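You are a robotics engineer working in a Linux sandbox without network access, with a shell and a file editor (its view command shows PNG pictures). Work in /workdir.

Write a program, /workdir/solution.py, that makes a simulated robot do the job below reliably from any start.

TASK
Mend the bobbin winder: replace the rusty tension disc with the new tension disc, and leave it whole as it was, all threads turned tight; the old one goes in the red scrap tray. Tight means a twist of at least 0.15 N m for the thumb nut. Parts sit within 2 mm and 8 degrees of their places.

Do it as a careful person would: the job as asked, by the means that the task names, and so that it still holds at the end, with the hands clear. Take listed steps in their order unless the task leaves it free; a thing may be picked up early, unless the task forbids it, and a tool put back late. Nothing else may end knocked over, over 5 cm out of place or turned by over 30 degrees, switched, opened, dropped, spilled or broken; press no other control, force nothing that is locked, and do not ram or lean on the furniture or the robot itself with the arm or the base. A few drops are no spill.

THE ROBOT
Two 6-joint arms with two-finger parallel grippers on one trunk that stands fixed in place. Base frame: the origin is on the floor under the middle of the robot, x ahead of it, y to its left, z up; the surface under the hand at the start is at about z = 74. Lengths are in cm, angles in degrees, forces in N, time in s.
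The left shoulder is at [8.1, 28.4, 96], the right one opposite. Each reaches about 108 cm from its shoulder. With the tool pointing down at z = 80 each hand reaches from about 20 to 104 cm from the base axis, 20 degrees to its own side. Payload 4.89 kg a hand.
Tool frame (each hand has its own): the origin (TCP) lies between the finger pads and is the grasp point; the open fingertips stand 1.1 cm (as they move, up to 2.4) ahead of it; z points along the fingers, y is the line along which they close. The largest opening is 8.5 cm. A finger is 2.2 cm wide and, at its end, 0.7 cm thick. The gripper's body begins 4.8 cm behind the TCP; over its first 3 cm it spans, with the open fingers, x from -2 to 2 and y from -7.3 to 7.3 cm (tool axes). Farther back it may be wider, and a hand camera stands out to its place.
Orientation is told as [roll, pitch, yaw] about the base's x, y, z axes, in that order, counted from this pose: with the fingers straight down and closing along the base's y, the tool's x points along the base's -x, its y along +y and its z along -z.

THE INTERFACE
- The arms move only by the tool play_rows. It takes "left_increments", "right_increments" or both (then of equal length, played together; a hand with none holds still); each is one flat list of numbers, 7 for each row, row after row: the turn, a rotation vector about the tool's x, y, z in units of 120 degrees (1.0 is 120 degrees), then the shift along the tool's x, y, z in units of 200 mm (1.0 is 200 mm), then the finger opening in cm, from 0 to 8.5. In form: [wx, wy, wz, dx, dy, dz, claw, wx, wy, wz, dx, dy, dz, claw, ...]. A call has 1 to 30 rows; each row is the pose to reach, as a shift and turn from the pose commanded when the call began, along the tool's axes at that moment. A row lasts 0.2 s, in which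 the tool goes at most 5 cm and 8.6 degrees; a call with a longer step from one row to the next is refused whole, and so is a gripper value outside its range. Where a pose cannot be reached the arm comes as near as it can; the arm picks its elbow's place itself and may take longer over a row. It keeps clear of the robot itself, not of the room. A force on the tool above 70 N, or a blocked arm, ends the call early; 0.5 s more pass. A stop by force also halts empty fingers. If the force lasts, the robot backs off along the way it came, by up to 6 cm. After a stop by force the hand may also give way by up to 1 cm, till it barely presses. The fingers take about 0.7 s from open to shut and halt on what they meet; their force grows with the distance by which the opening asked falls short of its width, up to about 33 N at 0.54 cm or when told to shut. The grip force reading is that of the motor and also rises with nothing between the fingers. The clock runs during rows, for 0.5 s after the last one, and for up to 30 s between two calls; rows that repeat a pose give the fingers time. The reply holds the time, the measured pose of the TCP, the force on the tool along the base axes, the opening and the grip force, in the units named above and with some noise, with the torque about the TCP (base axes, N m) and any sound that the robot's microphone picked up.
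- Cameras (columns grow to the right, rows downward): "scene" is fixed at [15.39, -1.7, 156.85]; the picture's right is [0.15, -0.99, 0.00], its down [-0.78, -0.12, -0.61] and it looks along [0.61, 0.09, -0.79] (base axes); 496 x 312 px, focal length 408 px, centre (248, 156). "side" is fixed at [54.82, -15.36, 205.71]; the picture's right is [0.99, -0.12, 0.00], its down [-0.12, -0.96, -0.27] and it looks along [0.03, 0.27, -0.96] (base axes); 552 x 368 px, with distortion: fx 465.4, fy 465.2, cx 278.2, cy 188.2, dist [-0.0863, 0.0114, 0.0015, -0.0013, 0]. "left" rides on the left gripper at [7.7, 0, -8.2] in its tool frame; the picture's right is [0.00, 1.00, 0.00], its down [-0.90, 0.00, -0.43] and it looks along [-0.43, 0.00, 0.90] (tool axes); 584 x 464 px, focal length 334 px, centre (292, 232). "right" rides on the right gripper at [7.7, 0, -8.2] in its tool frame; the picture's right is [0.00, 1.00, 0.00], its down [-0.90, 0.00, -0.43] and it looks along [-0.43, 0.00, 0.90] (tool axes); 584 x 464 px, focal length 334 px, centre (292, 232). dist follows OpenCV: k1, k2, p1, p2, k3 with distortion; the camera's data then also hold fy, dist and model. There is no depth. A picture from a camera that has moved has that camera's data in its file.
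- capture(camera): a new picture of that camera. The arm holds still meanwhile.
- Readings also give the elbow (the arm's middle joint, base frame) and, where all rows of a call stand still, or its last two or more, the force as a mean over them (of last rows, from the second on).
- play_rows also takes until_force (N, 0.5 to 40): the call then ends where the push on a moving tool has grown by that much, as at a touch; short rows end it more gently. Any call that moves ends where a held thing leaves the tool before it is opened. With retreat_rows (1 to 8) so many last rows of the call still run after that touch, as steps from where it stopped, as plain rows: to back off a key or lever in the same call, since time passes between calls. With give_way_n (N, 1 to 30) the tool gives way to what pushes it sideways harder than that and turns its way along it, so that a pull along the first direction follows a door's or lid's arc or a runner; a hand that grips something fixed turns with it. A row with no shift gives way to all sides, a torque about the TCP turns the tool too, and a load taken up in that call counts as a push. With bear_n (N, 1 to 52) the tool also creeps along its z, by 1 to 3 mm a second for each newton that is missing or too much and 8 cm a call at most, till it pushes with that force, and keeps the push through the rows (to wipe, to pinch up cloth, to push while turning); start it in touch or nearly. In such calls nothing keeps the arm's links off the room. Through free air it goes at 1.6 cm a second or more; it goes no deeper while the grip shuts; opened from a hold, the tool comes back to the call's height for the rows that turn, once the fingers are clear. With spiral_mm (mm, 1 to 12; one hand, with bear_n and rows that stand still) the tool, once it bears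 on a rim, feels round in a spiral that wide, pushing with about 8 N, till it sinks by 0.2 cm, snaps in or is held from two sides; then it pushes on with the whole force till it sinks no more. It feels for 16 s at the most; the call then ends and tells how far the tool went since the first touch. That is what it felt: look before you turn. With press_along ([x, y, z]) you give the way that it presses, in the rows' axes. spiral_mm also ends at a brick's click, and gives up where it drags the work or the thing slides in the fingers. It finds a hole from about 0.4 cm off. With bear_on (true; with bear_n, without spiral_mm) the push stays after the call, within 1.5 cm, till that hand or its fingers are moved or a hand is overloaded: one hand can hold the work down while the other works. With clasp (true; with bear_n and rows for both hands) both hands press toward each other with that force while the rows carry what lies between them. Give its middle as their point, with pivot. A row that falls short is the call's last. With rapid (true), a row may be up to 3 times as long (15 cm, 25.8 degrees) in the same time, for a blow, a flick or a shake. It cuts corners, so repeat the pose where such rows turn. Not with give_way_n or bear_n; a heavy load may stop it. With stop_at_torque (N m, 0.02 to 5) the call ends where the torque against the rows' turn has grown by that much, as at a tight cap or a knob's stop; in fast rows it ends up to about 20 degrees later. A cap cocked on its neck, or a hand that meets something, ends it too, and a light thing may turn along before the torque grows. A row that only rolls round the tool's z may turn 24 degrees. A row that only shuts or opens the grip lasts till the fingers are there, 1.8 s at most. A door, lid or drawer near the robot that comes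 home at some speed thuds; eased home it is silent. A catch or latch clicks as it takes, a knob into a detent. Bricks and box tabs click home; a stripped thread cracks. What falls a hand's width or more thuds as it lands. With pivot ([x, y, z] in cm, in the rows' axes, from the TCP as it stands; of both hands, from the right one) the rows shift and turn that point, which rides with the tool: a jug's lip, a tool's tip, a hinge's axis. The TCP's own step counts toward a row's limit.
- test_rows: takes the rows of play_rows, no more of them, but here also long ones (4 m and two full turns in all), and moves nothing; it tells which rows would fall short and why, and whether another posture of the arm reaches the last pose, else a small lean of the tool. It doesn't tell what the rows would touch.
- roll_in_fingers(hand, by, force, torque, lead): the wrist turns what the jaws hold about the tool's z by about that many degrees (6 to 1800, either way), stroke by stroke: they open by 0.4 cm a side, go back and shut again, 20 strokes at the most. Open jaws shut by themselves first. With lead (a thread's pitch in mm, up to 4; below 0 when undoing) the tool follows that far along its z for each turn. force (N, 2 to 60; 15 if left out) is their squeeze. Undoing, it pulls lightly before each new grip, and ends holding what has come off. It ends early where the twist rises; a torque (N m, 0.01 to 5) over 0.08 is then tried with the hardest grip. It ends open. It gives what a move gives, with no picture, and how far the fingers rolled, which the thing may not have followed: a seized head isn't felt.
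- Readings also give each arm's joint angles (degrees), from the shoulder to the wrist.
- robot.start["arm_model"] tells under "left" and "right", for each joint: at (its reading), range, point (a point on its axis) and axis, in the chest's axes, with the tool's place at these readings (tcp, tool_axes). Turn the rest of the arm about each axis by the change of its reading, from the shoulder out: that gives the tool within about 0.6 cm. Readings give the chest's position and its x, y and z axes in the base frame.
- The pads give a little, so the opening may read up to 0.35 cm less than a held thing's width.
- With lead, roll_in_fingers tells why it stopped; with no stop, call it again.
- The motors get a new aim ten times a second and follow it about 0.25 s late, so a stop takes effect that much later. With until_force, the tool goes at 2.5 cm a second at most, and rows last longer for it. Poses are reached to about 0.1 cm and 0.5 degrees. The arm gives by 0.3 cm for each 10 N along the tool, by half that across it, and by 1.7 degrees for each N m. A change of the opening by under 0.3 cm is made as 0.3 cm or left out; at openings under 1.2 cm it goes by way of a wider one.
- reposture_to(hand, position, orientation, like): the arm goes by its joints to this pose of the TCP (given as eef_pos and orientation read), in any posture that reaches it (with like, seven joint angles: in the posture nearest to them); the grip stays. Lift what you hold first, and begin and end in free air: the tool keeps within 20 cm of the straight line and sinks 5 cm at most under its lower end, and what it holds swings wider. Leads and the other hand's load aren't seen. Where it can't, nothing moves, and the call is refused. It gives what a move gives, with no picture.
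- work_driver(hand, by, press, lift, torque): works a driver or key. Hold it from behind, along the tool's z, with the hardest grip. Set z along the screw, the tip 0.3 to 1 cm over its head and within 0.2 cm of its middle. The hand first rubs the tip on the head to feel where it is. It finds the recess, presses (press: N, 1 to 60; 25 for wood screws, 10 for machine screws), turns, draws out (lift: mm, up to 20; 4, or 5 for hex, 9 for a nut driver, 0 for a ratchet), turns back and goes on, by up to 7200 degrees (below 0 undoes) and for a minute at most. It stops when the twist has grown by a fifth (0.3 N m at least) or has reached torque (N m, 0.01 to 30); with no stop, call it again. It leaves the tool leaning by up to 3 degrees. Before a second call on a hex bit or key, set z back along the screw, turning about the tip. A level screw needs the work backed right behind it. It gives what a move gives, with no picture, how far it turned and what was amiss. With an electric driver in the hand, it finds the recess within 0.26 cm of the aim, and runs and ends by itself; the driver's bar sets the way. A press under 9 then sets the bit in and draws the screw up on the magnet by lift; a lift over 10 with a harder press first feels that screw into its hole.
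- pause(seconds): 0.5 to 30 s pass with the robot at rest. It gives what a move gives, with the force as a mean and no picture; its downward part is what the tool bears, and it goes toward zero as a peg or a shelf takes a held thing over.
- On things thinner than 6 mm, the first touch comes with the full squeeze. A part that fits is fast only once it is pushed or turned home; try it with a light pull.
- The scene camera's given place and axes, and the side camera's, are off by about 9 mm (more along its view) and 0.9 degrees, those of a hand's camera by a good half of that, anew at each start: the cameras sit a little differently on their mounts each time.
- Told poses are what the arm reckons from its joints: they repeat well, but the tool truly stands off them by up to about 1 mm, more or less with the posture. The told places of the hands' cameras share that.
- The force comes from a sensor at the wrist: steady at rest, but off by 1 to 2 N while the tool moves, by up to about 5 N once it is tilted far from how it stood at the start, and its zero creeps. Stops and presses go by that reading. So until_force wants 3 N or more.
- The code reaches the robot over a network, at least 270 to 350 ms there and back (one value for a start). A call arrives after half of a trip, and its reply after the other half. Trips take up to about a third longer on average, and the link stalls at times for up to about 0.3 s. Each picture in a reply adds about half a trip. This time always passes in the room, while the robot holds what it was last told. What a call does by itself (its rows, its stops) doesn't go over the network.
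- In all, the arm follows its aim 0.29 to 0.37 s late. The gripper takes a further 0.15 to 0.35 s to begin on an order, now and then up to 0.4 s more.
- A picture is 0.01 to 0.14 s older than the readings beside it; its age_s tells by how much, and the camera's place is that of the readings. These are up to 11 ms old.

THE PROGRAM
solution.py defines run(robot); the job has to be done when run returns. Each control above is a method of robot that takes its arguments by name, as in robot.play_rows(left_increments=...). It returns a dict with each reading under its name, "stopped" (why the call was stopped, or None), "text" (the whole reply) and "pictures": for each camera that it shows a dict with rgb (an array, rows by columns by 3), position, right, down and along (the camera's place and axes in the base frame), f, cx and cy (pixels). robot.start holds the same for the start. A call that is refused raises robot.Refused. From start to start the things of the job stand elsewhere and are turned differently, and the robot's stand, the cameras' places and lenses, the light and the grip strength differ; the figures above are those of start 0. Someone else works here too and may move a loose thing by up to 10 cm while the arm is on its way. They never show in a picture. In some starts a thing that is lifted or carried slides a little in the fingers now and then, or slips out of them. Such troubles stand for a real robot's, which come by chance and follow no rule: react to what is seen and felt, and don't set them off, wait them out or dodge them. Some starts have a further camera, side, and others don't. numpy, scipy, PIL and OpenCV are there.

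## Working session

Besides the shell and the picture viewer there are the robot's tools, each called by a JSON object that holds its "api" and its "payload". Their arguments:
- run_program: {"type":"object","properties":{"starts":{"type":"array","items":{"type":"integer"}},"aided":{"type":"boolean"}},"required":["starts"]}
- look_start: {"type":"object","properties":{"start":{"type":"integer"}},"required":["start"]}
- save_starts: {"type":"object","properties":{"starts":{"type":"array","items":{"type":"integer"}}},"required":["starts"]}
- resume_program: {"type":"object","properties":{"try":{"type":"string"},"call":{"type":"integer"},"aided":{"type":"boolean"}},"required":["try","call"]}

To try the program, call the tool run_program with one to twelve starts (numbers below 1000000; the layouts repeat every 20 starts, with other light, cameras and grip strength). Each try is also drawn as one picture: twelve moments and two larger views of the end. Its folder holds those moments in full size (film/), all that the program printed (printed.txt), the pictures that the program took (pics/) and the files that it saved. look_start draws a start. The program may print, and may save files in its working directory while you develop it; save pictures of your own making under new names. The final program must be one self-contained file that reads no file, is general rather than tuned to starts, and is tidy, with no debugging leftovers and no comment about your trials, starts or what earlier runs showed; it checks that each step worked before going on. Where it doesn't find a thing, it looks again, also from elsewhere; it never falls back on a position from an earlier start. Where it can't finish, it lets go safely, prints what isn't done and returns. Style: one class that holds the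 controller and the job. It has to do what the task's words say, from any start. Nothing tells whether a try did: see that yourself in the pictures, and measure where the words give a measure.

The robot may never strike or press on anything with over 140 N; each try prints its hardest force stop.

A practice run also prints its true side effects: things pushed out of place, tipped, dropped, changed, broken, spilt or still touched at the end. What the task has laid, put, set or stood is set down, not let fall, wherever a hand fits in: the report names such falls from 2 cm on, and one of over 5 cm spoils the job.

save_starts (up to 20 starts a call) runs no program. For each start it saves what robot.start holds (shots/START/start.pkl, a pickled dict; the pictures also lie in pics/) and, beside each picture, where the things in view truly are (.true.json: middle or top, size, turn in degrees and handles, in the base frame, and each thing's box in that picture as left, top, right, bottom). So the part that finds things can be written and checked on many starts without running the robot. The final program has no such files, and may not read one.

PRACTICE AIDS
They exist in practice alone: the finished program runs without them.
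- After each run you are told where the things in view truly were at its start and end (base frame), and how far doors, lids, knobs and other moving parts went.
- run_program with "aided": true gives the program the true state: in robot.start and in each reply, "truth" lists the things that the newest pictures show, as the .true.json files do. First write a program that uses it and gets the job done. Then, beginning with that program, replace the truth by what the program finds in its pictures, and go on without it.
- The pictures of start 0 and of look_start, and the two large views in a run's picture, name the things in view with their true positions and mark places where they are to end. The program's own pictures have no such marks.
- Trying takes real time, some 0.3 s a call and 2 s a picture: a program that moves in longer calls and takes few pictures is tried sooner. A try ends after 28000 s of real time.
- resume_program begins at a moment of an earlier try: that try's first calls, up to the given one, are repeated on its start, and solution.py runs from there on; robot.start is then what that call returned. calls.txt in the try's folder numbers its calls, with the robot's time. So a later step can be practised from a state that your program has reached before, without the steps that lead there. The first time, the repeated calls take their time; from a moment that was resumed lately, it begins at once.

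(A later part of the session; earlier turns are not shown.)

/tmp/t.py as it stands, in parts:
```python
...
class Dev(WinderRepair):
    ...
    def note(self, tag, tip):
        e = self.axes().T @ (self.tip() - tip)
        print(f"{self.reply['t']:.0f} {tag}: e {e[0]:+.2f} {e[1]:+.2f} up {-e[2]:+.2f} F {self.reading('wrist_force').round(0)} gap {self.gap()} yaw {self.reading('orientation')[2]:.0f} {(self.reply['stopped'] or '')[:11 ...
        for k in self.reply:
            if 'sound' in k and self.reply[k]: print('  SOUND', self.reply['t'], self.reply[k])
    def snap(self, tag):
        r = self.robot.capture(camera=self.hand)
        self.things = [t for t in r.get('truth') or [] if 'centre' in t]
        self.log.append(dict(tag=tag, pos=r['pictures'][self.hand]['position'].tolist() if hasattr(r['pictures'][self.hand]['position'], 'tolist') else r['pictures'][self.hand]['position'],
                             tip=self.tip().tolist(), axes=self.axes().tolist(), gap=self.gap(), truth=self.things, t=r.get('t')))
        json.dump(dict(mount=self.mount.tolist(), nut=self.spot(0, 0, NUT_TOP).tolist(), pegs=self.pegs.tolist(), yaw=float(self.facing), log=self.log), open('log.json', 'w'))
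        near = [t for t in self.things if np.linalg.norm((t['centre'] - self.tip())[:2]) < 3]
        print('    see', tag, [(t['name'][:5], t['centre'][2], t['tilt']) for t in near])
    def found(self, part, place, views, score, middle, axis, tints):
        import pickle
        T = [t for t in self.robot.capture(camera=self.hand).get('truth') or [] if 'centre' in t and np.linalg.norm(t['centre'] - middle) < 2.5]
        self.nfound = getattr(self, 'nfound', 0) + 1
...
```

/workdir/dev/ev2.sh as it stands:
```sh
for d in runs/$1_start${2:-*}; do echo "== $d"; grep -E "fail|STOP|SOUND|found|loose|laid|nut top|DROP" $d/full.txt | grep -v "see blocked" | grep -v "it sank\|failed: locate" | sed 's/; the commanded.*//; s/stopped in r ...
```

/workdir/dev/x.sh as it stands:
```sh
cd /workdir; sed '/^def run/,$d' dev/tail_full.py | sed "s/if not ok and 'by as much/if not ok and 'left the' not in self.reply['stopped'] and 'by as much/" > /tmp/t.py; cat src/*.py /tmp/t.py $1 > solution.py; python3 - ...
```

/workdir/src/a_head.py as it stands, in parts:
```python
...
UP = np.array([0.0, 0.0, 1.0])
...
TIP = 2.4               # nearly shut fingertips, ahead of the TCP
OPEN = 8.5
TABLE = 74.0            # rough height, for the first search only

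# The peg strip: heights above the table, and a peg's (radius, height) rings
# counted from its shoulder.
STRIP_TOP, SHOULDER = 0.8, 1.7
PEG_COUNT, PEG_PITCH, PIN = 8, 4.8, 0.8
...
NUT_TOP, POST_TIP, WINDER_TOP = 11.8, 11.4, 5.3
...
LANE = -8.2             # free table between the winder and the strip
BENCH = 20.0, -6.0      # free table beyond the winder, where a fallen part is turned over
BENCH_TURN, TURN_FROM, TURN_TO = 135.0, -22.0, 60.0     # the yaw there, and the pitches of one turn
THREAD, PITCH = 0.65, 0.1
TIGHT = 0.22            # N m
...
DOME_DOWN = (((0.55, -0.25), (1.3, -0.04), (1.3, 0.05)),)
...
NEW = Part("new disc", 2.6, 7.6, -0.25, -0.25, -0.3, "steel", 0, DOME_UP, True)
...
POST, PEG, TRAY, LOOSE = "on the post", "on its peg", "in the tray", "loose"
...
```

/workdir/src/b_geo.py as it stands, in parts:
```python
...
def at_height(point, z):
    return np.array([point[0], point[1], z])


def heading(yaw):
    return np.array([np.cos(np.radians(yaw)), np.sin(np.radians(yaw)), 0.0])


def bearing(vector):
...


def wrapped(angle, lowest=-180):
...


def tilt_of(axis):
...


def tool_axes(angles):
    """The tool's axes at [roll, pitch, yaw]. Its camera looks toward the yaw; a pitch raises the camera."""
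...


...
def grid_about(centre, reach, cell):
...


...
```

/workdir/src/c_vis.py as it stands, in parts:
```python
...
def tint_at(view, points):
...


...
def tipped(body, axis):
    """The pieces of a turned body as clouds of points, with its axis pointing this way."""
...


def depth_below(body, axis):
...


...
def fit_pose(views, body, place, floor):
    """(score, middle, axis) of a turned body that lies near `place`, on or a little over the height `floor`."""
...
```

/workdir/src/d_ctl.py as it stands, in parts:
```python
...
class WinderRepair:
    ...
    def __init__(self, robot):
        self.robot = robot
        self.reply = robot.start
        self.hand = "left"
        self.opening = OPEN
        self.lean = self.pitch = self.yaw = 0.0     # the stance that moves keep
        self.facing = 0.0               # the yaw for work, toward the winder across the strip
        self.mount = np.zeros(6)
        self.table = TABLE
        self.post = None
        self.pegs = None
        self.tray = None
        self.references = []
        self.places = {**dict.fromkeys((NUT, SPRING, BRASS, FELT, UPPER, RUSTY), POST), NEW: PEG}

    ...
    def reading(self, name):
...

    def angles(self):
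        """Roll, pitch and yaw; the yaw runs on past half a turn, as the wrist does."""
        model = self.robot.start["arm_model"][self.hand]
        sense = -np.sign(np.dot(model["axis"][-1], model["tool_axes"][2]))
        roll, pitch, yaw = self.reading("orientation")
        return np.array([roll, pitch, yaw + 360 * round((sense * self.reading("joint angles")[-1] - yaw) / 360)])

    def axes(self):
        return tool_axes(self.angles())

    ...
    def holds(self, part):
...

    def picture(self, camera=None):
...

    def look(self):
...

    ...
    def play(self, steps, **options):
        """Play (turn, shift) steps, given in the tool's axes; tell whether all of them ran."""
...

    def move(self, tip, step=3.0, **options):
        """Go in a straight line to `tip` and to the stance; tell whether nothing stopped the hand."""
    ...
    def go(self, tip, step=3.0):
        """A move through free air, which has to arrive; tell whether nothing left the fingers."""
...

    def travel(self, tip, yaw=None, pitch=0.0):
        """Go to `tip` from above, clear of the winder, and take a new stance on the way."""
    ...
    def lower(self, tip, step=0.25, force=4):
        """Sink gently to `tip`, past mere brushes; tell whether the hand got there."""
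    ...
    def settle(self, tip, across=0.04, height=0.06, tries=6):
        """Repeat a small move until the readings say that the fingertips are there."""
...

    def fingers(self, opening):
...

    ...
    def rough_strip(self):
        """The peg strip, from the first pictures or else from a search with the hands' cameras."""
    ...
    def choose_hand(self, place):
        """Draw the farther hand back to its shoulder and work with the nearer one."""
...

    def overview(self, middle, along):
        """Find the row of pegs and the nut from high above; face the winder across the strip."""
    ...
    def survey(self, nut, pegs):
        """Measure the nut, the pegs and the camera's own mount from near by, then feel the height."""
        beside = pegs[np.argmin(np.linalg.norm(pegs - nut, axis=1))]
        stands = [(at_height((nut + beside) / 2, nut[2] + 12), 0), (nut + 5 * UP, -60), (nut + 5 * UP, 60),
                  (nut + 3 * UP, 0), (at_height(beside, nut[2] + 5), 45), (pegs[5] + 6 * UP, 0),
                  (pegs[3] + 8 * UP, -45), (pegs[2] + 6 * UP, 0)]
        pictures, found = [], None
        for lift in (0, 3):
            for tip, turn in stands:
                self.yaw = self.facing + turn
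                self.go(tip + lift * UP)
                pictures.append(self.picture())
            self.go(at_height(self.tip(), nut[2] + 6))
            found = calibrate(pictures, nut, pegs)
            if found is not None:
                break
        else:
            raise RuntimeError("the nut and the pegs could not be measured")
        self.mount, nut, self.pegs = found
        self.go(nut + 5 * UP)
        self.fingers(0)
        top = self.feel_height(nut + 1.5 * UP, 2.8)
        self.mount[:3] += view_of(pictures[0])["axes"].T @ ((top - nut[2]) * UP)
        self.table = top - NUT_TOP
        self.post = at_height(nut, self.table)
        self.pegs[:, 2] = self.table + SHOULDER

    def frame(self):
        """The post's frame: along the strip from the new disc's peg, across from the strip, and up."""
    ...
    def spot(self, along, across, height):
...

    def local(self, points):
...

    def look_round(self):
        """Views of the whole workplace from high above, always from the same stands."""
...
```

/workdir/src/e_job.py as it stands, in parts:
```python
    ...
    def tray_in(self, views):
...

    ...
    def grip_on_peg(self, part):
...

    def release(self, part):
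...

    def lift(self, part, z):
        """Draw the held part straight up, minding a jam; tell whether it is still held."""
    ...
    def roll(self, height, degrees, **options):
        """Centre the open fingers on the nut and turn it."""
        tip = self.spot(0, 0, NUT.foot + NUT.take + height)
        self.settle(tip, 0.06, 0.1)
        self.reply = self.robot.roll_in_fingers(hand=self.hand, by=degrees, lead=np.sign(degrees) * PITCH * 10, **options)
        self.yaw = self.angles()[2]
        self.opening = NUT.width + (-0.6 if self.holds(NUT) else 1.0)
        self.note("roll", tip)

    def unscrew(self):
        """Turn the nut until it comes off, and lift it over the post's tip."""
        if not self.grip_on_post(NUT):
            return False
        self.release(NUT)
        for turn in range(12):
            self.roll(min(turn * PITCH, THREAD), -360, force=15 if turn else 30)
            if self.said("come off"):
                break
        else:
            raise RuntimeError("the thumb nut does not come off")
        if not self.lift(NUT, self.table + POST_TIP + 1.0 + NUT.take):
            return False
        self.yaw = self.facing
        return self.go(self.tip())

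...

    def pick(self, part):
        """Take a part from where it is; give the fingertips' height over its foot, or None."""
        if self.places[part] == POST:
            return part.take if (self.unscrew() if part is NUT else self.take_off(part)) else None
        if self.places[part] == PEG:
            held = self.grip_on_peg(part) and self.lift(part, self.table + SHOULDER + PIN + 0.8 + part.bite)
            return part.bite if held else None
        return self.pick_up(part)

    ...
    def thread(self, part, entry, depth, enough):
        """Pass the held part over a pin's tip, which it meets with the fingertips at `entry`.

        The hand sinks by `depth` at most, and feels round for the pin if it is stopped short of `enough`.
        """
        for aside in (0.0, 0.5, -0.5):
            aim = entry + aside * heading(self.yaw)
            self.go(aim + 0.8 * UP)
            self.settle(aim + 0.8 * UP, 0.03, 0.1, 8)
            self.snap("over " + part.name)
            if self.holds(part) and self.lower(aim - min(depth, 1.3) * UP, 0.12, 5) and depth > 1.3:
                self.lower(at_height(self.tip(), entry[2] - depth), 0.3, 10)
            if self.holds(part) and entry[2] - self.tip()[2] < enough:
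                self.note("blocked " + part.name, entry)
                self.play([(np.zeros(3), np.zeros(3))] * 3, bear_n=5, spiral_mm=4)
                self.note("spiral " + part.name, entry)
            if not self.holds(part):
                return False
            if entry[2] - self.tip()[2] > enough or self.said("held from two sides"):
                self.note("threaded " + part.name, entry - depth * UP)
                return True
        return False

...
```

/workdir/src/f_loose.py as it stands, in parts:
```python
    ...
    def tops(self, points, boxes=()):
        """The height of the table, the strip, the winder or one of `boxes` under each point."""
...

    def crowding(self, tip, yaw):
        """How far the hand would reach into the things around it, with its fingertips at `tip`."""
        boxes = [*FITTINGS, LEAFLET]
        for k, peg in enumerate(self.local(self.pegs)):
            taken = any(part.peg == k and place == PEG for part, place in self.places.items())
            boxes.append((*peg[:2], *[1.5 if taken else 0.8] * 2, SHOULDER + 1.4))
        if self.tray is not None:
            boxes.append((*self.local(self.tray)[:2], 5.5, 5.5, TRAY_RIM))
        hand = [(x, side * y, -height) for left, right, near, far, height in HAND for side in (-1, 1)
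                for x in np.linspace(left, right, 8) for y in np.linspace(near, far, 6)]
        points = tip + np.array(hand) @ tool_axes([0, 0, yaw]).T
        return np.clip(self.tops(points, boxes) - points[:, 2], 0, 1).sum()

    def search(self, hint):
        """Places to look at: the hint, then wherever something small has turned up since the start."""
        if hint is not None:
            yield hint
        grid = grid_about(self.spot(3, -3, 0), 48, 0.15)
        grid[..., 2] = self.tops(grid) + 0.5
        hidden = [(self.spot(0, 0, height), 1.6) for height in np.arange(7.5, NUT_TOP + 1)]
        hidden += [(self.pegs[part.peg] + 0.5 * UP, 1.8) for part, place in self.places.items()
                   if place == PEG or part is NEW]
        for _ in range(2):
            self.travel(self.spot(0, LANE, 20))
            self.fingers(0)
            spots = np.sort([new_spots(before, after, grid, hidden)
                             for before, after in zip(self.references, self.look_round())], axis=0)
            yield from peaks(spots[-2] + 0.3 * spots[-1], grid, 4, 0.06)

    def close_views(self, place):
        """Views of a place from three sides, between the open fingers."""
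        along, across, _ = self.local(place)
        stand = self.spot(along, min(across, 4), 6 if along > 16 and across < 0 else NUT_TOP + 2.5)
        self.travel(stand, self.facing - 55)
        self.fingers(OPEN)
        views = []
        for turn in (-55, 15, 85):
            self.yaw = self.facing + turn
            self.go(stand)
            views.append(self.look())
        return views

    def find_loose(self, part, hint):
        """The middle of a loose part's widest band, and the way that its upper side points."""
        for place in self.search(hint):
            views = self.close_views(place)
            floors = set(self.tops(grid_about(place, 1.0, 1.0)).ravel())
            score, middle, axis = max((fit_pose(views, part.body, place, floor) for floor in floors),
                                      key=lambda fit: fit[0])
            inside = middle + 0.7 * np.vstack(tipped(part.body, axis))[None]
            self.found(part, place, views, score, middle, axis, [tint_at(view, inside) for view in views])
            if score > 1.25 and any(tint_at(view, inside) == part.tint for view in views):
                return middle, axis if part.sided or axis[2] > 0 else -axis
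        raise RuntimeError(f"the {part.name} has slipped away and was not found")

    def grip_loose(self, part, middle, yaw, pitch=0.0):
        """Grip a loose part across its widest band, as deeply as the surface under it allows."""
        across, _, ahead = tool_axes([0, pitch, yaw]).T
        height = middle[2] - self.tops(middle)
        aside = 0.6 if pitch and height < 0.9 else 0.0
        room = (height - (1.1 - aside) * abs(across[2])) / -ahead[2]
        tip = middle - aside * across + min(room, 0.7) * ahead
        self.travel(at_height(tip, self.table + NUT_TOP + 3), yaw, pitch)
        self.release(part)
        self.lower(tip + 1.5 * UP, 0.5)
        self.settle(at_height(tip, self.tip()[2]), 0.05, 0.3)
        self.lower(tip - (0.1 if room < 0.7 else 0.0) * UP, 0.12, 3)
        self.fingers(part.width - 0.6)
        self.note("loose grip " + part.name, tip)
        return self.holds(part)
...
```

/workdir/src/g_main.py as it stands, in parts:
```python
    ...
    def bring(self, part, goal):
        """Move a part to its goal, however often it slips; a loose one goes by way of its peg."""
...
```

{"api": "run_program", "payload": {"starts": [3,12,10], "aided": true}}

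```text
start 3: the program ran to its end; ended at 935 s after 465 calls; force stops 0; side effects: none; picture: runs/034_start3/film.png
truly, at the start (base frame, cm): tension disc middle [41.5, 5.4, 75.9], turned -135.0 degrees; tension disc middle [66.3, 11.2, 82.0], turned -135.0 degrees; felt washer middle [66.3, 11.2, 82.4], turned -135.0 degrees; brass washer middle [66.3, 11.2, 82.8], turned -135.0 degrees; tension spring middle [66.3, 11.2, 83.7], turned -135.0 degrees; thumb nut middle [66.3, 11.2, 85.1], turned -135.0 degrees; rusty tension disc middle [66.3, 11.2, 81.7], turned -135.0 degrees; red scrap tray top [52.4, -7.4, 74.4], turned -56.0 degrees; scrap tray middle [52.4, -7.4, 75.2], turned -146.0 degrees; winder leaflet middle [78.7, -9.4, 87.3], turned -142.0 degrees
truly, at the end (base frame, cm): tension disc middle [72.7, 32.7, 74.2], turned -137.0 degrees; tension disc middle [66.3, 11.2, 82.0], turned -135.0 degrees; brass washer middle [66.3, 11.2, 82.8], turned -135.0 degrees; thumb nut middle [66.3, 11.2, 85.1], turned -135.0 degrees; red scrap tray top [52.4, -7.4, 74.4], turned -56.0 degrees; plastic bobbin middle [107.8, 34.3, 74.4], turned -143.0 degrees; plastic bobbin middle [111.5, 38.0, 74.4], turned -139.0 degrees; bobbin case middle [111.9, 30.2, 74.7], turned -130.0 degrees; winder leaflet middle [78.7, -9.4, 87.3], turned -142.0 degrees; bobbin case middle [115.9, 34.2, 74.7], turned -143.0 degrees
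slide 0 5 z0.32 F[-1. -1.  2.] None goal [ 27. -11.] [ 24.4 -10.9] s1.9 t2 180
slide 1.4 5 z0.36 F[1. 1. 5.] None goal [ 18.4 -10.9] [ 19.5 -10.9] s1.8 t2 180
slide 2.2 5 z0.20 F[-1. -1.  6.] None goal [ 25.5 -10.9] [ 25.2 -10.8] s1.8 t2 180
slide 3.0 2 z-0.03 F[-0.  1.  2.] None goal [ 19.2 -10.8] [ 19.4 -10.8] s1.8 t2 180
slide 2.6 3 z0.03 F[-1. -1.  4.] None goal [ 25.4 -10.8] [ 25.3 -10.7] s1.8 t2 ?
slide 1.4 10 z0.37 F[ 2.  2. 10.] None goal [ 19.3 -10.7] [ 19.7 -10.8] s1.8 t2 ?
0.1 0.3 z+0.28 F-0 g2.32 0N -- [ 19.7 -10.7] s1.8 t2 ?
0.25 0.3 z+0.28 F2 g2.32 0N -- [ 19.7 -10.7] s1.8 t2 ?
0.1 0.6 z+0.32 F0 g1.96 0N -- [ 19.7 -10.8] s1.8 t2 180
0.25 0.6 z+0.29 F0 g2.00 0N -- [ 19.7 -10.8] s1.8 t2 180
0.1 0.3 z+0.28 F2 g2.32 0N -- [ 19.7 -10.7] s1.8 t2 180
0.25 0.3 z+0.32 F0 g2.32 0N -- [ 19.7 -10.8] s1.8 t2 180
0.1 0.6 z+0.31 F2 g2.00 0N -- [ 19.7 -10.7] s1.8 t2 180
0.25 0.6 z+0.30 F1 g2.00 0N -- [ 19.7 -10.7] s1.8 t2 180
0.1 0.3 z+0.35 F-1 g2.28 0N -- [ 19.7 -10.7] s1.8 t2 180
0.25 0.3 z+0.26 F1 g2.32 0N -- [ 19.7 -10.7] s1.8 t2 180

start 12: the program crashed; ended at 154 s after 77 calls; force stops 0; side effects: none; picture: runs/034_start12/film.png
truly, at the start (base frame, cm): tension disc middle [48.2, -25.5, 75.9], turned 180.0 degrees; tension disc middle [69.8, -39.0, 82.0], turned 180.0 degrees; brass washer middle [69.8, -39.0, 82.8], turned 180.0 degrees; tension spring middle [69.8, -39.0, 83.7], turned 180.0 degrees; thumb nut middle [69.8, -39.0, 85.1], turned 180.0 degrees; rusty tension disc middle [69.8, -39.0, 81.7], turned 180.0 degrees; red scrap tray top [46.6, -36.8, 74.4], turned -106.0 degrees; winder leaflet middle [62.8, -64.5, 87.3], turned 161.0 degrees; scrap tray middle [46.6, -36.8, 75.2], turned 164.0 degrees
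truly, at the end (base frame, cm): tension disc middle [94.3, -27.9, 74.2], turned -180.0 degrees; thumb nut middle [69.8, -39.0, 85.1], turned 180.0 degrees; red scrap tray top [46.6, -36.8, 74.4], turned -106.0 degrees; plastic bobbin middle [115.5, -52.0, 74.4], turned 172.0 degrees; plastic bobbin middle [120.7, -52.0, 74.4], turned 176.0 degrees; bobbin case middle [115.5, -57.8, 74.7], turned -175.0 degrees; bobbin case middle [121.1, -57.8, 74.7], turned 172.0 degrees; hemming foot middle [115.5, -64.5, 75.2], turned -175.0 degrees; oil bottle middle [128.0, -58.2, 76.1], turned 176.0 degrees
Traceback (most recent call last):
  File "solution.py", line 1138, in run
    job.go(goal + 2 * UP); at, txt = see(goal)
                                     ~~~^^^^^^
  File "solution.py", line 1128, in see
    views = job.close_views(place)
  File "solution.py", line 933, in close_views
    self.travel(stand, self.facing - 55)
    ~~~~~~~~~~~^^^^^^^^^^^^^^^^^^^^^^^^^
  File "solution.py", line 542, in travel
    if (self.tip()[2] < clear - 0.5 or abs(self.angles()[1]) > 2) and not self.go(at_height(self.tip(), clear)):
                                                                          ~~~~~~~^^^^^^^^^^^^^^^^^^^^^^^^^^^^^^
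  File "solution.py", line 532, in go
    raise RuntimeError(f"the hand did not get to {np.round(tip, 1)}: {self.reply['stopped']}")
RuntimeError: the hand did not get to [ 97.  -27.8  88.8]: None

start 10: the program crashed; ended at 238 s after 119 calls; force stops 0; side effects: mend disc is still touched; picture: runs/034_start10/film.png
truly, at the start (base frame, cm): tension disc middle [55.6, 12.5, 75.9], turned -135.0 degrees; tension disc middle [80.5, 18.2, 82.0], turned -135.0 degrees; brass washer middle [80.5, 18.2, 82.8], turned -135.0 degrees; tension spring middle [80.5, 18.2, 83.7], turned -135.0 degrees; thumb nut middle [80.5, 18.2, 85.1], turned -135.0 degrees; rusty tension disc middle [80.5, 18.2, 81.7], turned -135.0 degrees; red scrap tray top [64.6, -0.3, 74.4], turned -33.0 degrees; scrap tray middle [64.6, -0.3, 75.2], turned -123.0 degrees
truly, at the end (base frame, cm): tension disc middle [98.5, 39.4, 74.2], turned -133.0 degrees; tension disc middle [80.5, 18.2, 82.0], turned -135.0 degrees; brass washer middle [80.5, 18.2, 82.8], turned -135.0 degrees; thumb nut middle [80.5, 18.2, 85.1], turned -135.0 degrees; red scrap tray top [64.6, -0.3, 74.4], turned -33.0 degrees; plastic bobbin middle [122.0, 41.4, 74.4], turned -143.0 degrees; bobbin case middle [126.1, 37.3, 74.7], turned -130.0 degrees; plastic bobbin middle [125.7, 45.0, 74.4], turned -139.0 degrees; bobbin case middle [130.0, 41.2, 74.7], turned -143.0 degrees; hemming foot middle [130.8, 32.5, 75.2], turned -130.0 degrees; zip foot middle [134.6, 36.3, 75.2], turned -132.0 degrees; oil bottle middle [135.2, 45.8, 76.1], turned -139.0 degrees; needle pack middle [136.8, 28.6, 74.7], turned -143.0 degrees; needle pack middle [142.8, 34.6, 74.7], turned -132.0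 degrees
slide 0 5 z0.31 F[-1. -0.  4.] None goal [ 26.9 -11. ] [ 26.1 -10.9] s1.8 t2 180
slide 1.4 5 z0.06 F[2. 4. 5.] None goal [ 20.1 -10.9] [24. -2.] s0.2 t115 180
Traceback (most recent call last):
  File "solution.py", line 1138, in run
    job.go(goal + 2 * UP); at, txt = see(goal)
    ~~~~~~^^^^^^^^^^^^^^^
  File "solution.py", line 532, in go
    raise RuntimeError(f"the hand did not get to {np.round(tip, 1)}: {self.reply['stopped']}")
RuntimeError: the hand did not get to [100.1  40.8  76. ]: None
```

```bash
cd /workdir
cp src/f_loose.py dev/f_loose_v1.txt
python3 - <<'E'
p='/workdir/src/a_head.py'; s=open(p).read()
old=s[s.index('BENCH = 20.0'):s.index('THREAD, PITCH')]
s=s.replace(old,'''BENCH = 20.5, -8.2      # free table beyond the winder, where a fallen part is looked at and turned over
''')
s=s.replace('''OPEN = 8.5
''','''OPEN = 8.5
FINGER_SIDE = 1.1       # half a finger's width
PITCH_UP, PITCH_DOWN = 67.5, -35.0      # the hand's pitches that still clear the table
''')
s=s.replace('THREAD, PITCH = 0.65, 0.1','THREAD, LEAD = 0.65, 0.1')
open(p,'w').write(s)

p='/workdir/src/d_ctl.py'; s=open(p).read()
old=s[s.index('    def angles(self):'):s.index('    def axes(self):')]
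s=s.replace(old,'''    def wrist(self):
        """The wrist's turn from the middle of its range, counted like the yaw."""
        model = self.robot.start["arm_model"][self.hand]
        return -np.sign(np.dot(model["axis"][-1], model["tool_axes"][2])) * self.reading("joint angles")[-1]

    def angles(self):
        """Roll, pitch and yaw; the yaw runs on past half a turn, as the wrist does."""
        roll, pitch, yaw = self.reading("orientation")
        return np.array([roll, pitch, wrapped(yaw, self.wrist() - 180)])

''')
s=s.replace('''        self.mount = np.zeros(6)
''','''        self.outward = 0.0              # the yaw in the middle of the wrist's range
        self.mount = np.zeros(6)
''')
s=s.replace('''        self.pegs[:, 2] = self.table + SHOULDER
''','''        self.pegs[:, 2] = self.table + SHOULDER
        self.outward = self.angles()[2] - self.wrist()
''')
open(p,'w').write(s)

p='/workdir/src/e_job.py'; s=open(p).read()
s=s.replace('''        self.reply = self.robot.roll_in_fingers(hand=self.hand, by=degrees, lead=np.sign(degrees) * PITCH * 10, **options)
''','''        lead_mm = np.sign(degrees) * LEAD * 10
        self.reply = self.robot.roll_in_fingers(hand=self.hand, by=degrees, lead=lead_mm, **options)
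''').replace('turn * PITCH','turn * LEAD')
s=s.replace('''            held = self.grip_on_peg(part) and self.lift(part, self.table + SHOULDER + PIN + 0.8 + part.bite)
            return part.bite if held else None
''','''            return part.bite if self.take_from_peg(part) else None
''')
s=s.replace('''    def pick(self, part):''','''    def take_from_peg(self, part):
        return self.grip_on_peg(part) and self.lift(part, self.table + SHOULDER + PIN + 0.8 + part.bite)

    def pick(self, part):''')
s=s.replace('''                self.play([(np.zeros(3), np.zeros(3))] * 3, bear_n=5, spiral_mm=4)
''','''                down = (-self.axes()[2]).tolist()
                self.play([(np.zeros(3), np.zeros(3))] * 3, bear_n=5, spiral_mm=4, press_along=down)
''')
open(p,'w').write(s)
p='/workdir/src/g_main.py'; s=open(p).read()
s=s.replace('turn * PITCH','turn * LEAD')
open(p,'w').write(s)

p='/workdir/src/f_loose.py'; s=open(p).read()
s=s[:s.index('    def close_views')]
s=s.replace('''        for k, peg in enumerate(self.local(self.pegs)):
            taken = any(part.peg == k and place == PEG for part, place in self.places.items())
            boxes.append((*peg[:2], *[1.5 if taken else 0.8] * 2, SHOULDER + 1.4))
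''','''        for k, peg in enumerate(self.local(self.pegs)):
            radius = 1.5 if k in self.taken_pegs() else 0.8
            boxes.append((*peg[:2], radius, radius, SHOULDER + 1.4))
''')
s=s.replace('''        hidden += [(self.pegs[part.peg] + 0.5 * UP, 1.8) for part, place in self.places.items()
                   if place == PEG or part is NEW]
''','''        hidden += [(self.pegs[k] + 0.5 * UP, 1.8) for k in (NEW.peg, *self.taken_pegs())]
''')
s=s.replace('''    def crowding(self''','''    def taken_pegs(self):
        return [part.peg for part, place in self.places.items() if place == PEG]

    def crowding(self''')
s=s.replace('''    def search(self, hint):''','''    def freest_yaw(self, tips, yaws):
        """(crowding, yaw) of the best of these yaws that the wrist can take, with the fingertips at `tips`."""
        yaws = wrapped(np.asarray(yaws), self.outward - 180)
        return min((sum(self.crowding(tip, yaw) for tip in tips) + abs(yaw - self.facing) / 500, yaw)
                   for yaw in yaws if abs(yaw - self.outward) < 140)

    def bench(self):
        """The bench, and the yaw at which a pitched hand leans away from the winder there."""
        return self.spot(*BENCH, 0), self.outward - np.copysign(105, self.facing - self.outward)

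    def search(self, hint):''')
s+='''    def close_views(self, place):
        """Views of a place from three sides, between the open fingers."""
        along, across = np.clip(self.local(place)[:2], [-30, -30], [23, 4])
        stand = self.spot(along, across, 6 if along > 16 and across < 0 else NUT_TOP + 2.5)
        views = []
        for turn in (-55, 15, 85):
            self.yaw = self.facing + turn
            if not views:
                self.travel(stand, self.yaw)
                self.fingers(OPEN)
            self.go(stand)
            views.append(self.look())
        return views

    def find_loose(self, part, hint):
        """The middle of a loose part's widest band, and the way that its upper side points."""
        for place in self.search(hint):
            views = self.close_views(place)
            floors = set(self.tops(grid_about(place, 1.0, 1.0)).ravel())
            fits = [fit_pose(views, part.body, place, floor) for floor in floors]
            score, middle, axis = max(fits, key=lambda fit: fit[0])
            inside = middle + 0.7 * np.vstack(tipped(part.body, axis))[None]
            parked = any(np.linalg.norm(middle - self.pegs[k]) < 1.3 for k in self.taken_pegs())
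            self.found(part, place, views, score, middle, axis, [tint_at(view, inside) for view in views])
            if score > 1.25 and not parked and any(tint_at(view, inside) == part.tint for view in views):
                return middle, axis
        raise RuntimeError(f"the {part.name} has slipped away and was not found")

    def grip_loose(self, part, tip, yaw, pitch=0.0):
        """Grip a loose part and lift it a little; give the fingertips' place at the grip, or None."""
        self.travel(tip + 4 * UP, yaw, pitch)
        self.release(part)
        self.lower(tip + 1.5 * UP, 0.5)
        self.settle(at_height(tip, self.tip()[2]), 0.05, 0.3)
        self.lower(tip - 0.15 * UP, 0.12, 3)
        self.fingers(part.width - 0.6)
        self.note("loose grip " + part.name, tip)
        gripped = self.tip()
        if self.holds(part) and self.lift(part, gripped[2] + 3):
            return gripped
        self.release(part)
        self.go(gripped + 4 * UP, 1.0)
        return None

    def pinch(self, part, foot, band, yaw):
        """Grip a part with the lower corners of the pitched fingers, which reach even a rim on the table."""
        across = tool_axes([0, PITCH_UP, yaw])[:, 0]
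        return self.grip_loose(part, foot - min(0.1 + band, 0.4) * heading(yaw) + FINGER_SIDE * across, yaw, PITCH_UP)

    def lay_down(self, part, place):
        """Set the held part on the table with the hand in its stance."""
        if self.go(place + 4 * UP):
            self.lower(place - 0.3 * UP, 0.15, 3)
        self.note("laid " + part.name, place)
        self.release(part)
        self.go(self.tip() + 4 * UP, 1.0)

    def slide(self, part, foot):
        """Draw a disc toward the bench between the open fingers, by the freest way; give where it should be."""
        along, across, height = self.local(foot)
        ways = []
        for detour, goal in enumerate((BENCH, (BENCH[0], across), (along, BENCH[1]))):
            path = np.linspace(foot, self.spot(*goal, height), 30)
            if np.linalg.norm(path[-1] - foot) > 1.5:
                crowding, yaw = self.freest_yaw(path, bearing(path[-1] - foot) + np.array([-90, 90]))
                ways.append((crowding + 5 * detour, yaw, path[-1]))
        _, yaw, goal = min(ways, key=lambda way: way[0])
        self.travel(foot + 4 * UP, yaw)
        self.fingers(part.width + 0.7)
        self.lower(foot + UP, 0.5)
        self.lower(foot - 0.3 * UP, 0.12, 3)
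        self.move(at_height(goal, self.tip()[2] - 0.08), 0.5, until_force=12)
        self.note("slid " + part.name, goal)
        end = self.tip()
        self.go(end + 4 * UP, 1.0)
        return end

    def perch(self, part, offset):
        """Pass a pinched disc onto the spare peg and take it from there with the hand upright."""
        spare = part._replace(peg=PEG_COUNT - 1)
        entry = self.pegs[spare.peg] + PIN * UP + offset
        threaded = self.go(entry + 2 * UP) and self.thread(spare, entry, PIN + 0.4, 0.3)
        if self.holds(part) and not threaded:
            self.go(entry + 2 * UP)
            self.lay_down(part, self.bench()[0] + offset)
            return False
        self.release(part)
        self.go(entry + 3 * UP, 1.0)
        return self.take_from_peg(spare)

    def pick_up(self, part):
        """Find a loose part, turn it the right way up and take it; give the fingertips' height over its foot."""
        bench, bench_yaw = self.bench()
        hint = None
        for _ in range(16):
            middle, axis = self.find_loose(part, hint)
            hint, floor, tilt = middle, at_height(middle, self.tops(middle)), tilt_of(axis)
            band = depth_below(part.body, axis)
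            flat = not 30 < tilt < 150
            rim_down = flat and depth_below(part.body, np.sign(axis[2]) * UP) < 0.1
            to_turn = not flat or (part.sided and tilt > 90)
            turn_yaw = bench_yaw if flat else wrapped(bearing(axis), bench_yaw - 180)
            at_bench = np.linalg.norm(floor - bench) < 3
            if to_turn and at_bench and abs(turn_yaw - bench_yaw) < 20:
                if self.pinch(part, floor, 0.05 if rim_down else band, turn_yaw) is not None:
                    self.yaw, self.pitch = bench_yaw, max(PITCH_UP - tilt, PITCH_DOWN)
                    self.lay_down(part, bench)
                    hint = bench
            elif rim_down and at_bench:
                gripped = self.pinch(part, floor, 0.05, bench_yaw)
                if gripped is not None and self.perch(part, gripped - floor):
                    return part.bite
            elif rim_down:
                hint = self.slide(part, floor)
            else:
                tip = middle - min(middle[2] - floor[2], 0.55) * UP
                _, yaw = self.freest_yaw([tip], np.arange(0, 360, 10) if flat else [turn_yaw, turn_yaw + 180])
                gripped = self.grip_loose(part, tip, yaw)
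                if gripped is None:
                    continue
                if not to_turn and min(tilt, 180 - tilt) < 9 and (at_bench or not part.sided):
                    return gripped[2] - floor[2]
                if self.travel(bench + 4 * UP, yaw if flat else wrapped(yaw + bench_yaw - turn_yaw, self.outward - 180)):
                    self.lay_down(part, bench)
                    hint = bench
        raise RuntimeError(f"the {part.name} could not be picked up again")
'''
open(p,'w').write(s)
E
cat > dev/x4.py <<'E'
DROPS = {'new': NEW}
def run(robot):
    """quick test of disc recovery: only the new disc, several times"""
    out = open('full.txt', 'w'); import builtins; real = builtins.print
    globals()['print'] = lambda *a: real(*a, file=out, flush=True)
    job = Dev(robot)
    middle, along = job.rough_strip(); job.choose_hand(middle); job.survey(*job.overview(middle, along))
    job.references = list(job.look_round()); job.tray = job.tray_in(job.references)
    r = np.random.default_rng(int(abs(job.mount[0]) * 1e6))
    zones = [(10, 0), (12, -7), (16, -16), (-2, -8), (-10, -8), (-3, -2.7), (-5, -19), (-9.6, -13.5), (0, -5.5), (5, -8), (-16, -3)]
    for k in range(4):
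        part = NEW if k % 2 == 0 else NEW._replace(name='as upper', body=DOME_DOWN) if k == 1 else NEW
        try:
            assert job.take_from_peg(NEW)
            a, c = zones[r.integers(len(zones))] + r.uniform(-.5, .5, 2)
            job.travel(job.spot(a, c, 7 if abs(c) < 7 and -15 < a < 6 else 4)); job.fingers(4.5); job.travel(job.spot(0, LANE, 16))
            print('DROP', part.name, round(a), round(c)); job.places[NEW] = LOOSE; job.places[part] = LOOSE
            job.bring(part, PEG); real('ok', k, job.reply['t'])
        except RuntimeError as e:
            real('FAILED', k, job.reply['t'], e); job.snap('failed'); job.picture('scene'); break
E
sed -i 's/fail|STOP|SOUND|found|loose|laid/fail|STOP|SOUND|found|loose|laid|slid|blocked|on peg [na]/' dev/ev2.sh; sh dev/x.sh dev/x4.py
```

```text
(no output)
```

{"api": "run_program", "payload": {"starts": [3,12,10,2,0,7], "aided": true}}

```text
start 3: the program ran to its end; ended at 1369 s after 672 calls; force stops 0; side effects: none; picture: runs/035_start3/film.png
truly, at the start (base frame, cm): tension disc middle [41.5, 5.4, 75.9], turned -135.0 degrees; tension disc middle [66.3, 11.2, 82.0], turned -135.0 degrees; felt washer middle [66.3, 11.2, 82.4], turned -135.0 degrees; brass washer middle [66.3, 11.2, 82.8], turned -135.0 degrees; tension spring middle [66.3, 11.2, 83.7], turned -135.0 degrees; thumb nut middle [66.3, 11.2, 85.1], turned -135.0 degrees; rusty tension disc middle [66.3, 11.2, 81.7], turned -135.0 degrees; red scrap tray top [52.4, -7.4, 74.4], turned -56.0 degrees; scrap tray middle [52.4, -7.4, 75.2], turned -146.0 degrees; winder leaflet middle [78.7, -9.4, 87.3], turned -142.0 degrees
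truly, at the end (base frame, cm): tension disc middle [41.5, 5.4, 75.9], turned -97.0 degrees; tension disc middle [66.3, 11.2, 82.0], turned -135.0 degrees; brass washer middle [66.3, 11.2, 82.8], turned -135.0 degrees; tension spring middle [66.3, 11.2, 83.7], turned -135.0 degrees; thumb nut middle [66.3, 11.2, 85.1], turned -135.0 degrees; red scrap tray top [52.4, -7.4, 74.4], turned -56.0 degrees; scrap tray middle [52.4, -7.4, 75.2], turned -146.0 degrees; winder leaflet middle [78.7, -9.4, 87.3], turned -142.0 degrees
ok 0 470.0
ok 1 702.5
ok 2 1048.3
ok 3 1367.5

start 12: the program ran to its end; ended at 119 s after 66 calls; force stops 1, the hardest at 71 N; side effects: mend disc is still touched; picture: runs/035_start12/film.png
truly, at the start (base frame, cm): tension disc middle [48.2, -25.5, 75.9], turned 180.0 degrees; tension disc middle [69.8, -39.0, 82.0], turned 180.0 degrees; brass washer middle [69.8, -39.0, 82.8], turned 180.0 degrees; tension spring middle [69.8, -39.0, 83.7], turned 180.0 degrees; thumb nut middle [69.8, -39.0, 85.1], turned 180.0 degrees; rusty tension disc middle [69.8, -39.0, 81.7], turned 180.0 degrees; red scrap tray top [46.6, -36.8, 74.4], turned -106.0 degrees; winder leaflet middle [62.8, -64.5, 87.3], turned 161.0 degrees; scrap tray middle [46.6, -36.8, 75.2], turned 164.0 degrees
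truly, at the end (base frame, cm): tension disc middle [54.3, -35.7, 79.3], turned -180.0 degrees; brass washer middle [69.8, -39.0, 82.8], turned 180.0 degrees; thumb nut middle [69.8, -39.0, 85.1], turned -180.0 degrees; red scrap tray top [46.6, -36.8, 74.4], turned -106.0 degrees; scrap tray middle [46.6, -36.8, 75.2], turned 164.0 degrees; winder leaflet middle [62.8, -64.5, 87.3], turned 161.0 degrees
FAILED 0 118.1 the hand did not get to [ 54.4 -35.7  78. ]: stopped in row 5 (right hand): the force on the tool passed its limit at 71 N (the readings are from after the stop); the commanded pose is now the measured one

start 10: the program ran to its end; ended at 1066 s after 512 calls; force stops 0; side effects: none; picture: runs/035_start10/film.png
truly, at the start (base frame, cm): tension disc middle [55.6, 12.5, 75.9], turned -135.0 degrees; tension disc middle [80.5, 18.2, 82.0], turned -135.0 degrees; brass washer middle [80.5, 18.2, 82.8], turned -135.0 degrees; tension spring middle [80.5, 18.2, 83.7], turned -135.0 degrees; thumb nut middle [80.5, 18.2, 85.1], turned -135.0 degrees; rusty tension disc middle [80.5, 18.2, 81.7], turned -135.0 degrees; red scrap tray top [64.6, -0.3, 74.4], turned -33.0 degrees; scrap tray middle [64.6, -0.3, 75.2], turned -123.0 degrees
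truly, at the end (base frame, cm): felt washer middle [80.5, 18.2, 81.4], turned -135.0 degrees; tension disc middle [73.6, 22.6, 74.2], turned -150.0 degrees; tension disc middle [80.5, 18.2, 82.0], turned -135.0 degrees; felt washer middle [80.5, 18.2, 82.4], turned -135.0 degrees; brass washer middle [80.5, 18.2, 82.8], turned -135.0 degrees; thumb nut middle [80.5, 18.2, 85.1], turned -135.0 degrees; rusty tension disc middle [80.5, 18.2, 81.7], turned -135.0 degrees; red scrap tray top [64.6, -0.3, 74.4], turned -33.0 degrees; scrap tray middle [64.6, -0.3, 75.2], turned -123.0 degrees; winder leaflet middle [91.9, -7.7, 87.3], turned -129.0 degrees
ok 0 324.6
FAILED 1 1064.9 the as upper could not be picked up again

start 2: the program ran to its end; ended at 222 s after 115 calls; force stops 0; side effects: none; picture: runs/035_start2/film.png
truly, at the start (base frame, cm): tension disc middle [38.2, -20.5, 75.9], turned 180.0 degrees; tension disc middle [59.8, -34.0, 82.0], turned 180.0 degrees; brass washer middle [59.8, -34.0, 82.8], turned 180.0 degrees; tension spring middle [59.8, -34.0, 83.7], turned 180.0 degrees; thumb nut middle [59.8, -34.0, 85.1], turned 180.0 degrees; rusty tension disc middle [59.8, -34.0, 81.7], turned 180.0 degrees; red scrap tray top [33.3, -37.9, 74.4], turned -79.0 degrees; winder leaflet middle [58.5, -60.7, 87.3], turned 176.0 degrees; scrap tray middle [33.3, -37.9, 75.2], turned -169.0 degrees
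truly, at the end (base frame, cm): felt washer middle [59.8, -34.0, 81.4], turned 180.0 degrees; tension disc middle [79.5, -25.9, 74.2], turned -171.0 degrees; tension disc middle [59.8, -34.0, 82.0], turned 180.0 degrees; felt washer middle [59.8, -34.0, 82.4], turned -180.0 degrees; brass washer middle [59.8, -34.0, 82.8], turned 180.0 degrees; tension spring middle [59.8, -34.0, 83.7], turned 180.0 degrees; thumb nut middle [59.8, -34.0, 85.1], turned 180.0 degrees; rusty tension disc middle [59.8, -34.0, 81.7], turned 180.0 degrees; red scrap tray top [33.3, -37.9, 74.4], turned -79.0 degrees; plastic bobbin middle [105.5, -47.0, 74.4], turned 172.0 degrees; bobbin case middle [105.5, -52.8, 74.7], turned -175.0 degrees; plastic bobbin middle [110.7, -47.0, 74.4], turned 176.0 degrees; winder leaflet middle [58.5, -60.7, 87.3], turned 176.0 degrees; bobbin case middle [111.1, -52.8, 74.7], turned 172.0 degrees; hemming foot middle [105.5, -59.5, 75.2], turned -175.0 degrees
FAILED 0 221.4 the hand did not get to [ 79.6 -26.2  88.8]: None

start 0: the program ran to its end; ended at 832 s after 389 calls; force stops 0; side effects: none; picture: runs/035_start0/film.png
truly, at the start (base frame, cm): tension disc middle [48.6, 5.5, 75.9], turned -135.0 degrees; tension disc middle [73.4, 11.2, 82.0], turned -135.0 degrees; brass washer middle [73.4, 11.2, 82.8], turned -135.0 degrees; tension spring middle [73.4, 11.2, 83.7], turned -135.0 degrees; thumb nut middle [73.4, 11.2, 85.1], turned -135.0 degrees; rusty tension disc middle [73.4, 11.2, 81.7], turned -135.0 degrees; red scrap tray top [54.0, -3.3, 74.4], turned -29.0 degrees; winder leaflet middle [78.3, -7.7, 87.3], turned -134.0 degrees; scrap tray middle [54.0, -3.3, 75.2], turned -119.0 degrees
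truly, at the end (base frame, cm): felt washer middle [73.4, 11.2, 81.4], turned -135.0 degrees; tension disc middle [61.4, 3.5, 75.3], turned -135.0 degrees; tension disc middle [73.4, 11.2, 82.0], turned -135.0 degrees; thumb nut middle [73.4, 11.2, 85.1], turned -135.0 degrees; rusty tension disc middle [73.4, 11.2, 81.7], turned -135.0 degrees; red scrap tray top [54.0, -3.3, 74.4], turned -29.0 degrees; scrap tray middle [54.0, -3.3, 75.2], turned -119.0 degrees; winder leaflet middle [78.3, -7.7, 87.3], turned -134.0 degrees
FAILED 0 831.2 the new disc could not be picked up again

start 7: the program ran to its end; ended at 364 s after 187 calls; force stops 0; side effects: none; picture: runs/035_start7/film.png
truly, at the start (base frame, cm): tension disc middle [45.0, 1.9, 75.9], turned -135.0 degrees; tension disc middle [69.9, 7.6, 82.0], turned -135.0 degrees; felt washer middle [69.9, 7.6, 82.4], turned -135.0 degrees; brass washer middle [69.9, 7.6, 82.8], turned -135.0 degrees; tension spring middle [69.9, 7.6, 83.7], turned -135.0 degrees; thumb nut middle [69.9, 7.6, 85.1], turned -135.0 degrees; rusty tension disc middle [69.9, 7.6, 81.7], turned -135.0 degrees; red scrap tray top [49.7, -8.8, 74.4], turned -56.0 degrees; winder leaflet middle [75.0, -12.9, 87.3], turned -133.0 degrees; scrap tray middle [49.7, -8.8, 75.2], turned -146.0 degrees
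truly, at the end (base frame, cm): felt washer middle [69.9, 7.6, 81.4], turned -135.0 degrees; tension disc middle [78.7, 27.1, 74.2], turned -145.0 degrees; tension disc middle [69.9, 7.6, 82.0], turned -135.0 degrees; felt washer middle [69.9, 7.6, 82.4], turned -135.0 degrees; brass washer middle [69.9, 7.6, 82.8], turned -135.0 degrees; tension spring middle [69.9, 7.6, 83.7], turned -135.0 degrees; thumb nut middle [69.9, 7.6, 85.1], turned -135.0 degrees; rusty tension disc middle [69.9, 7.6, 81.7], turned -135.0 degrees; red scrap tray top [49.7, -8.8, 74.4], turned -56.0 degrees; bobbin case middle [115.5, 26.7, 74.7], turned -130.0 degrees; winder leaflet middle [75.0, -12.9, 87.3], turned -133.0 degrees; bobbin case middle [119.4, 30.6, 74.7], turned -143.0 degrees; hemming foot middle [120.2, 21.9, 75.2], turned -130.0 degrees
FAILED 0 363.4 the hand did not get to [78.4 26.4 88.7]: None
```

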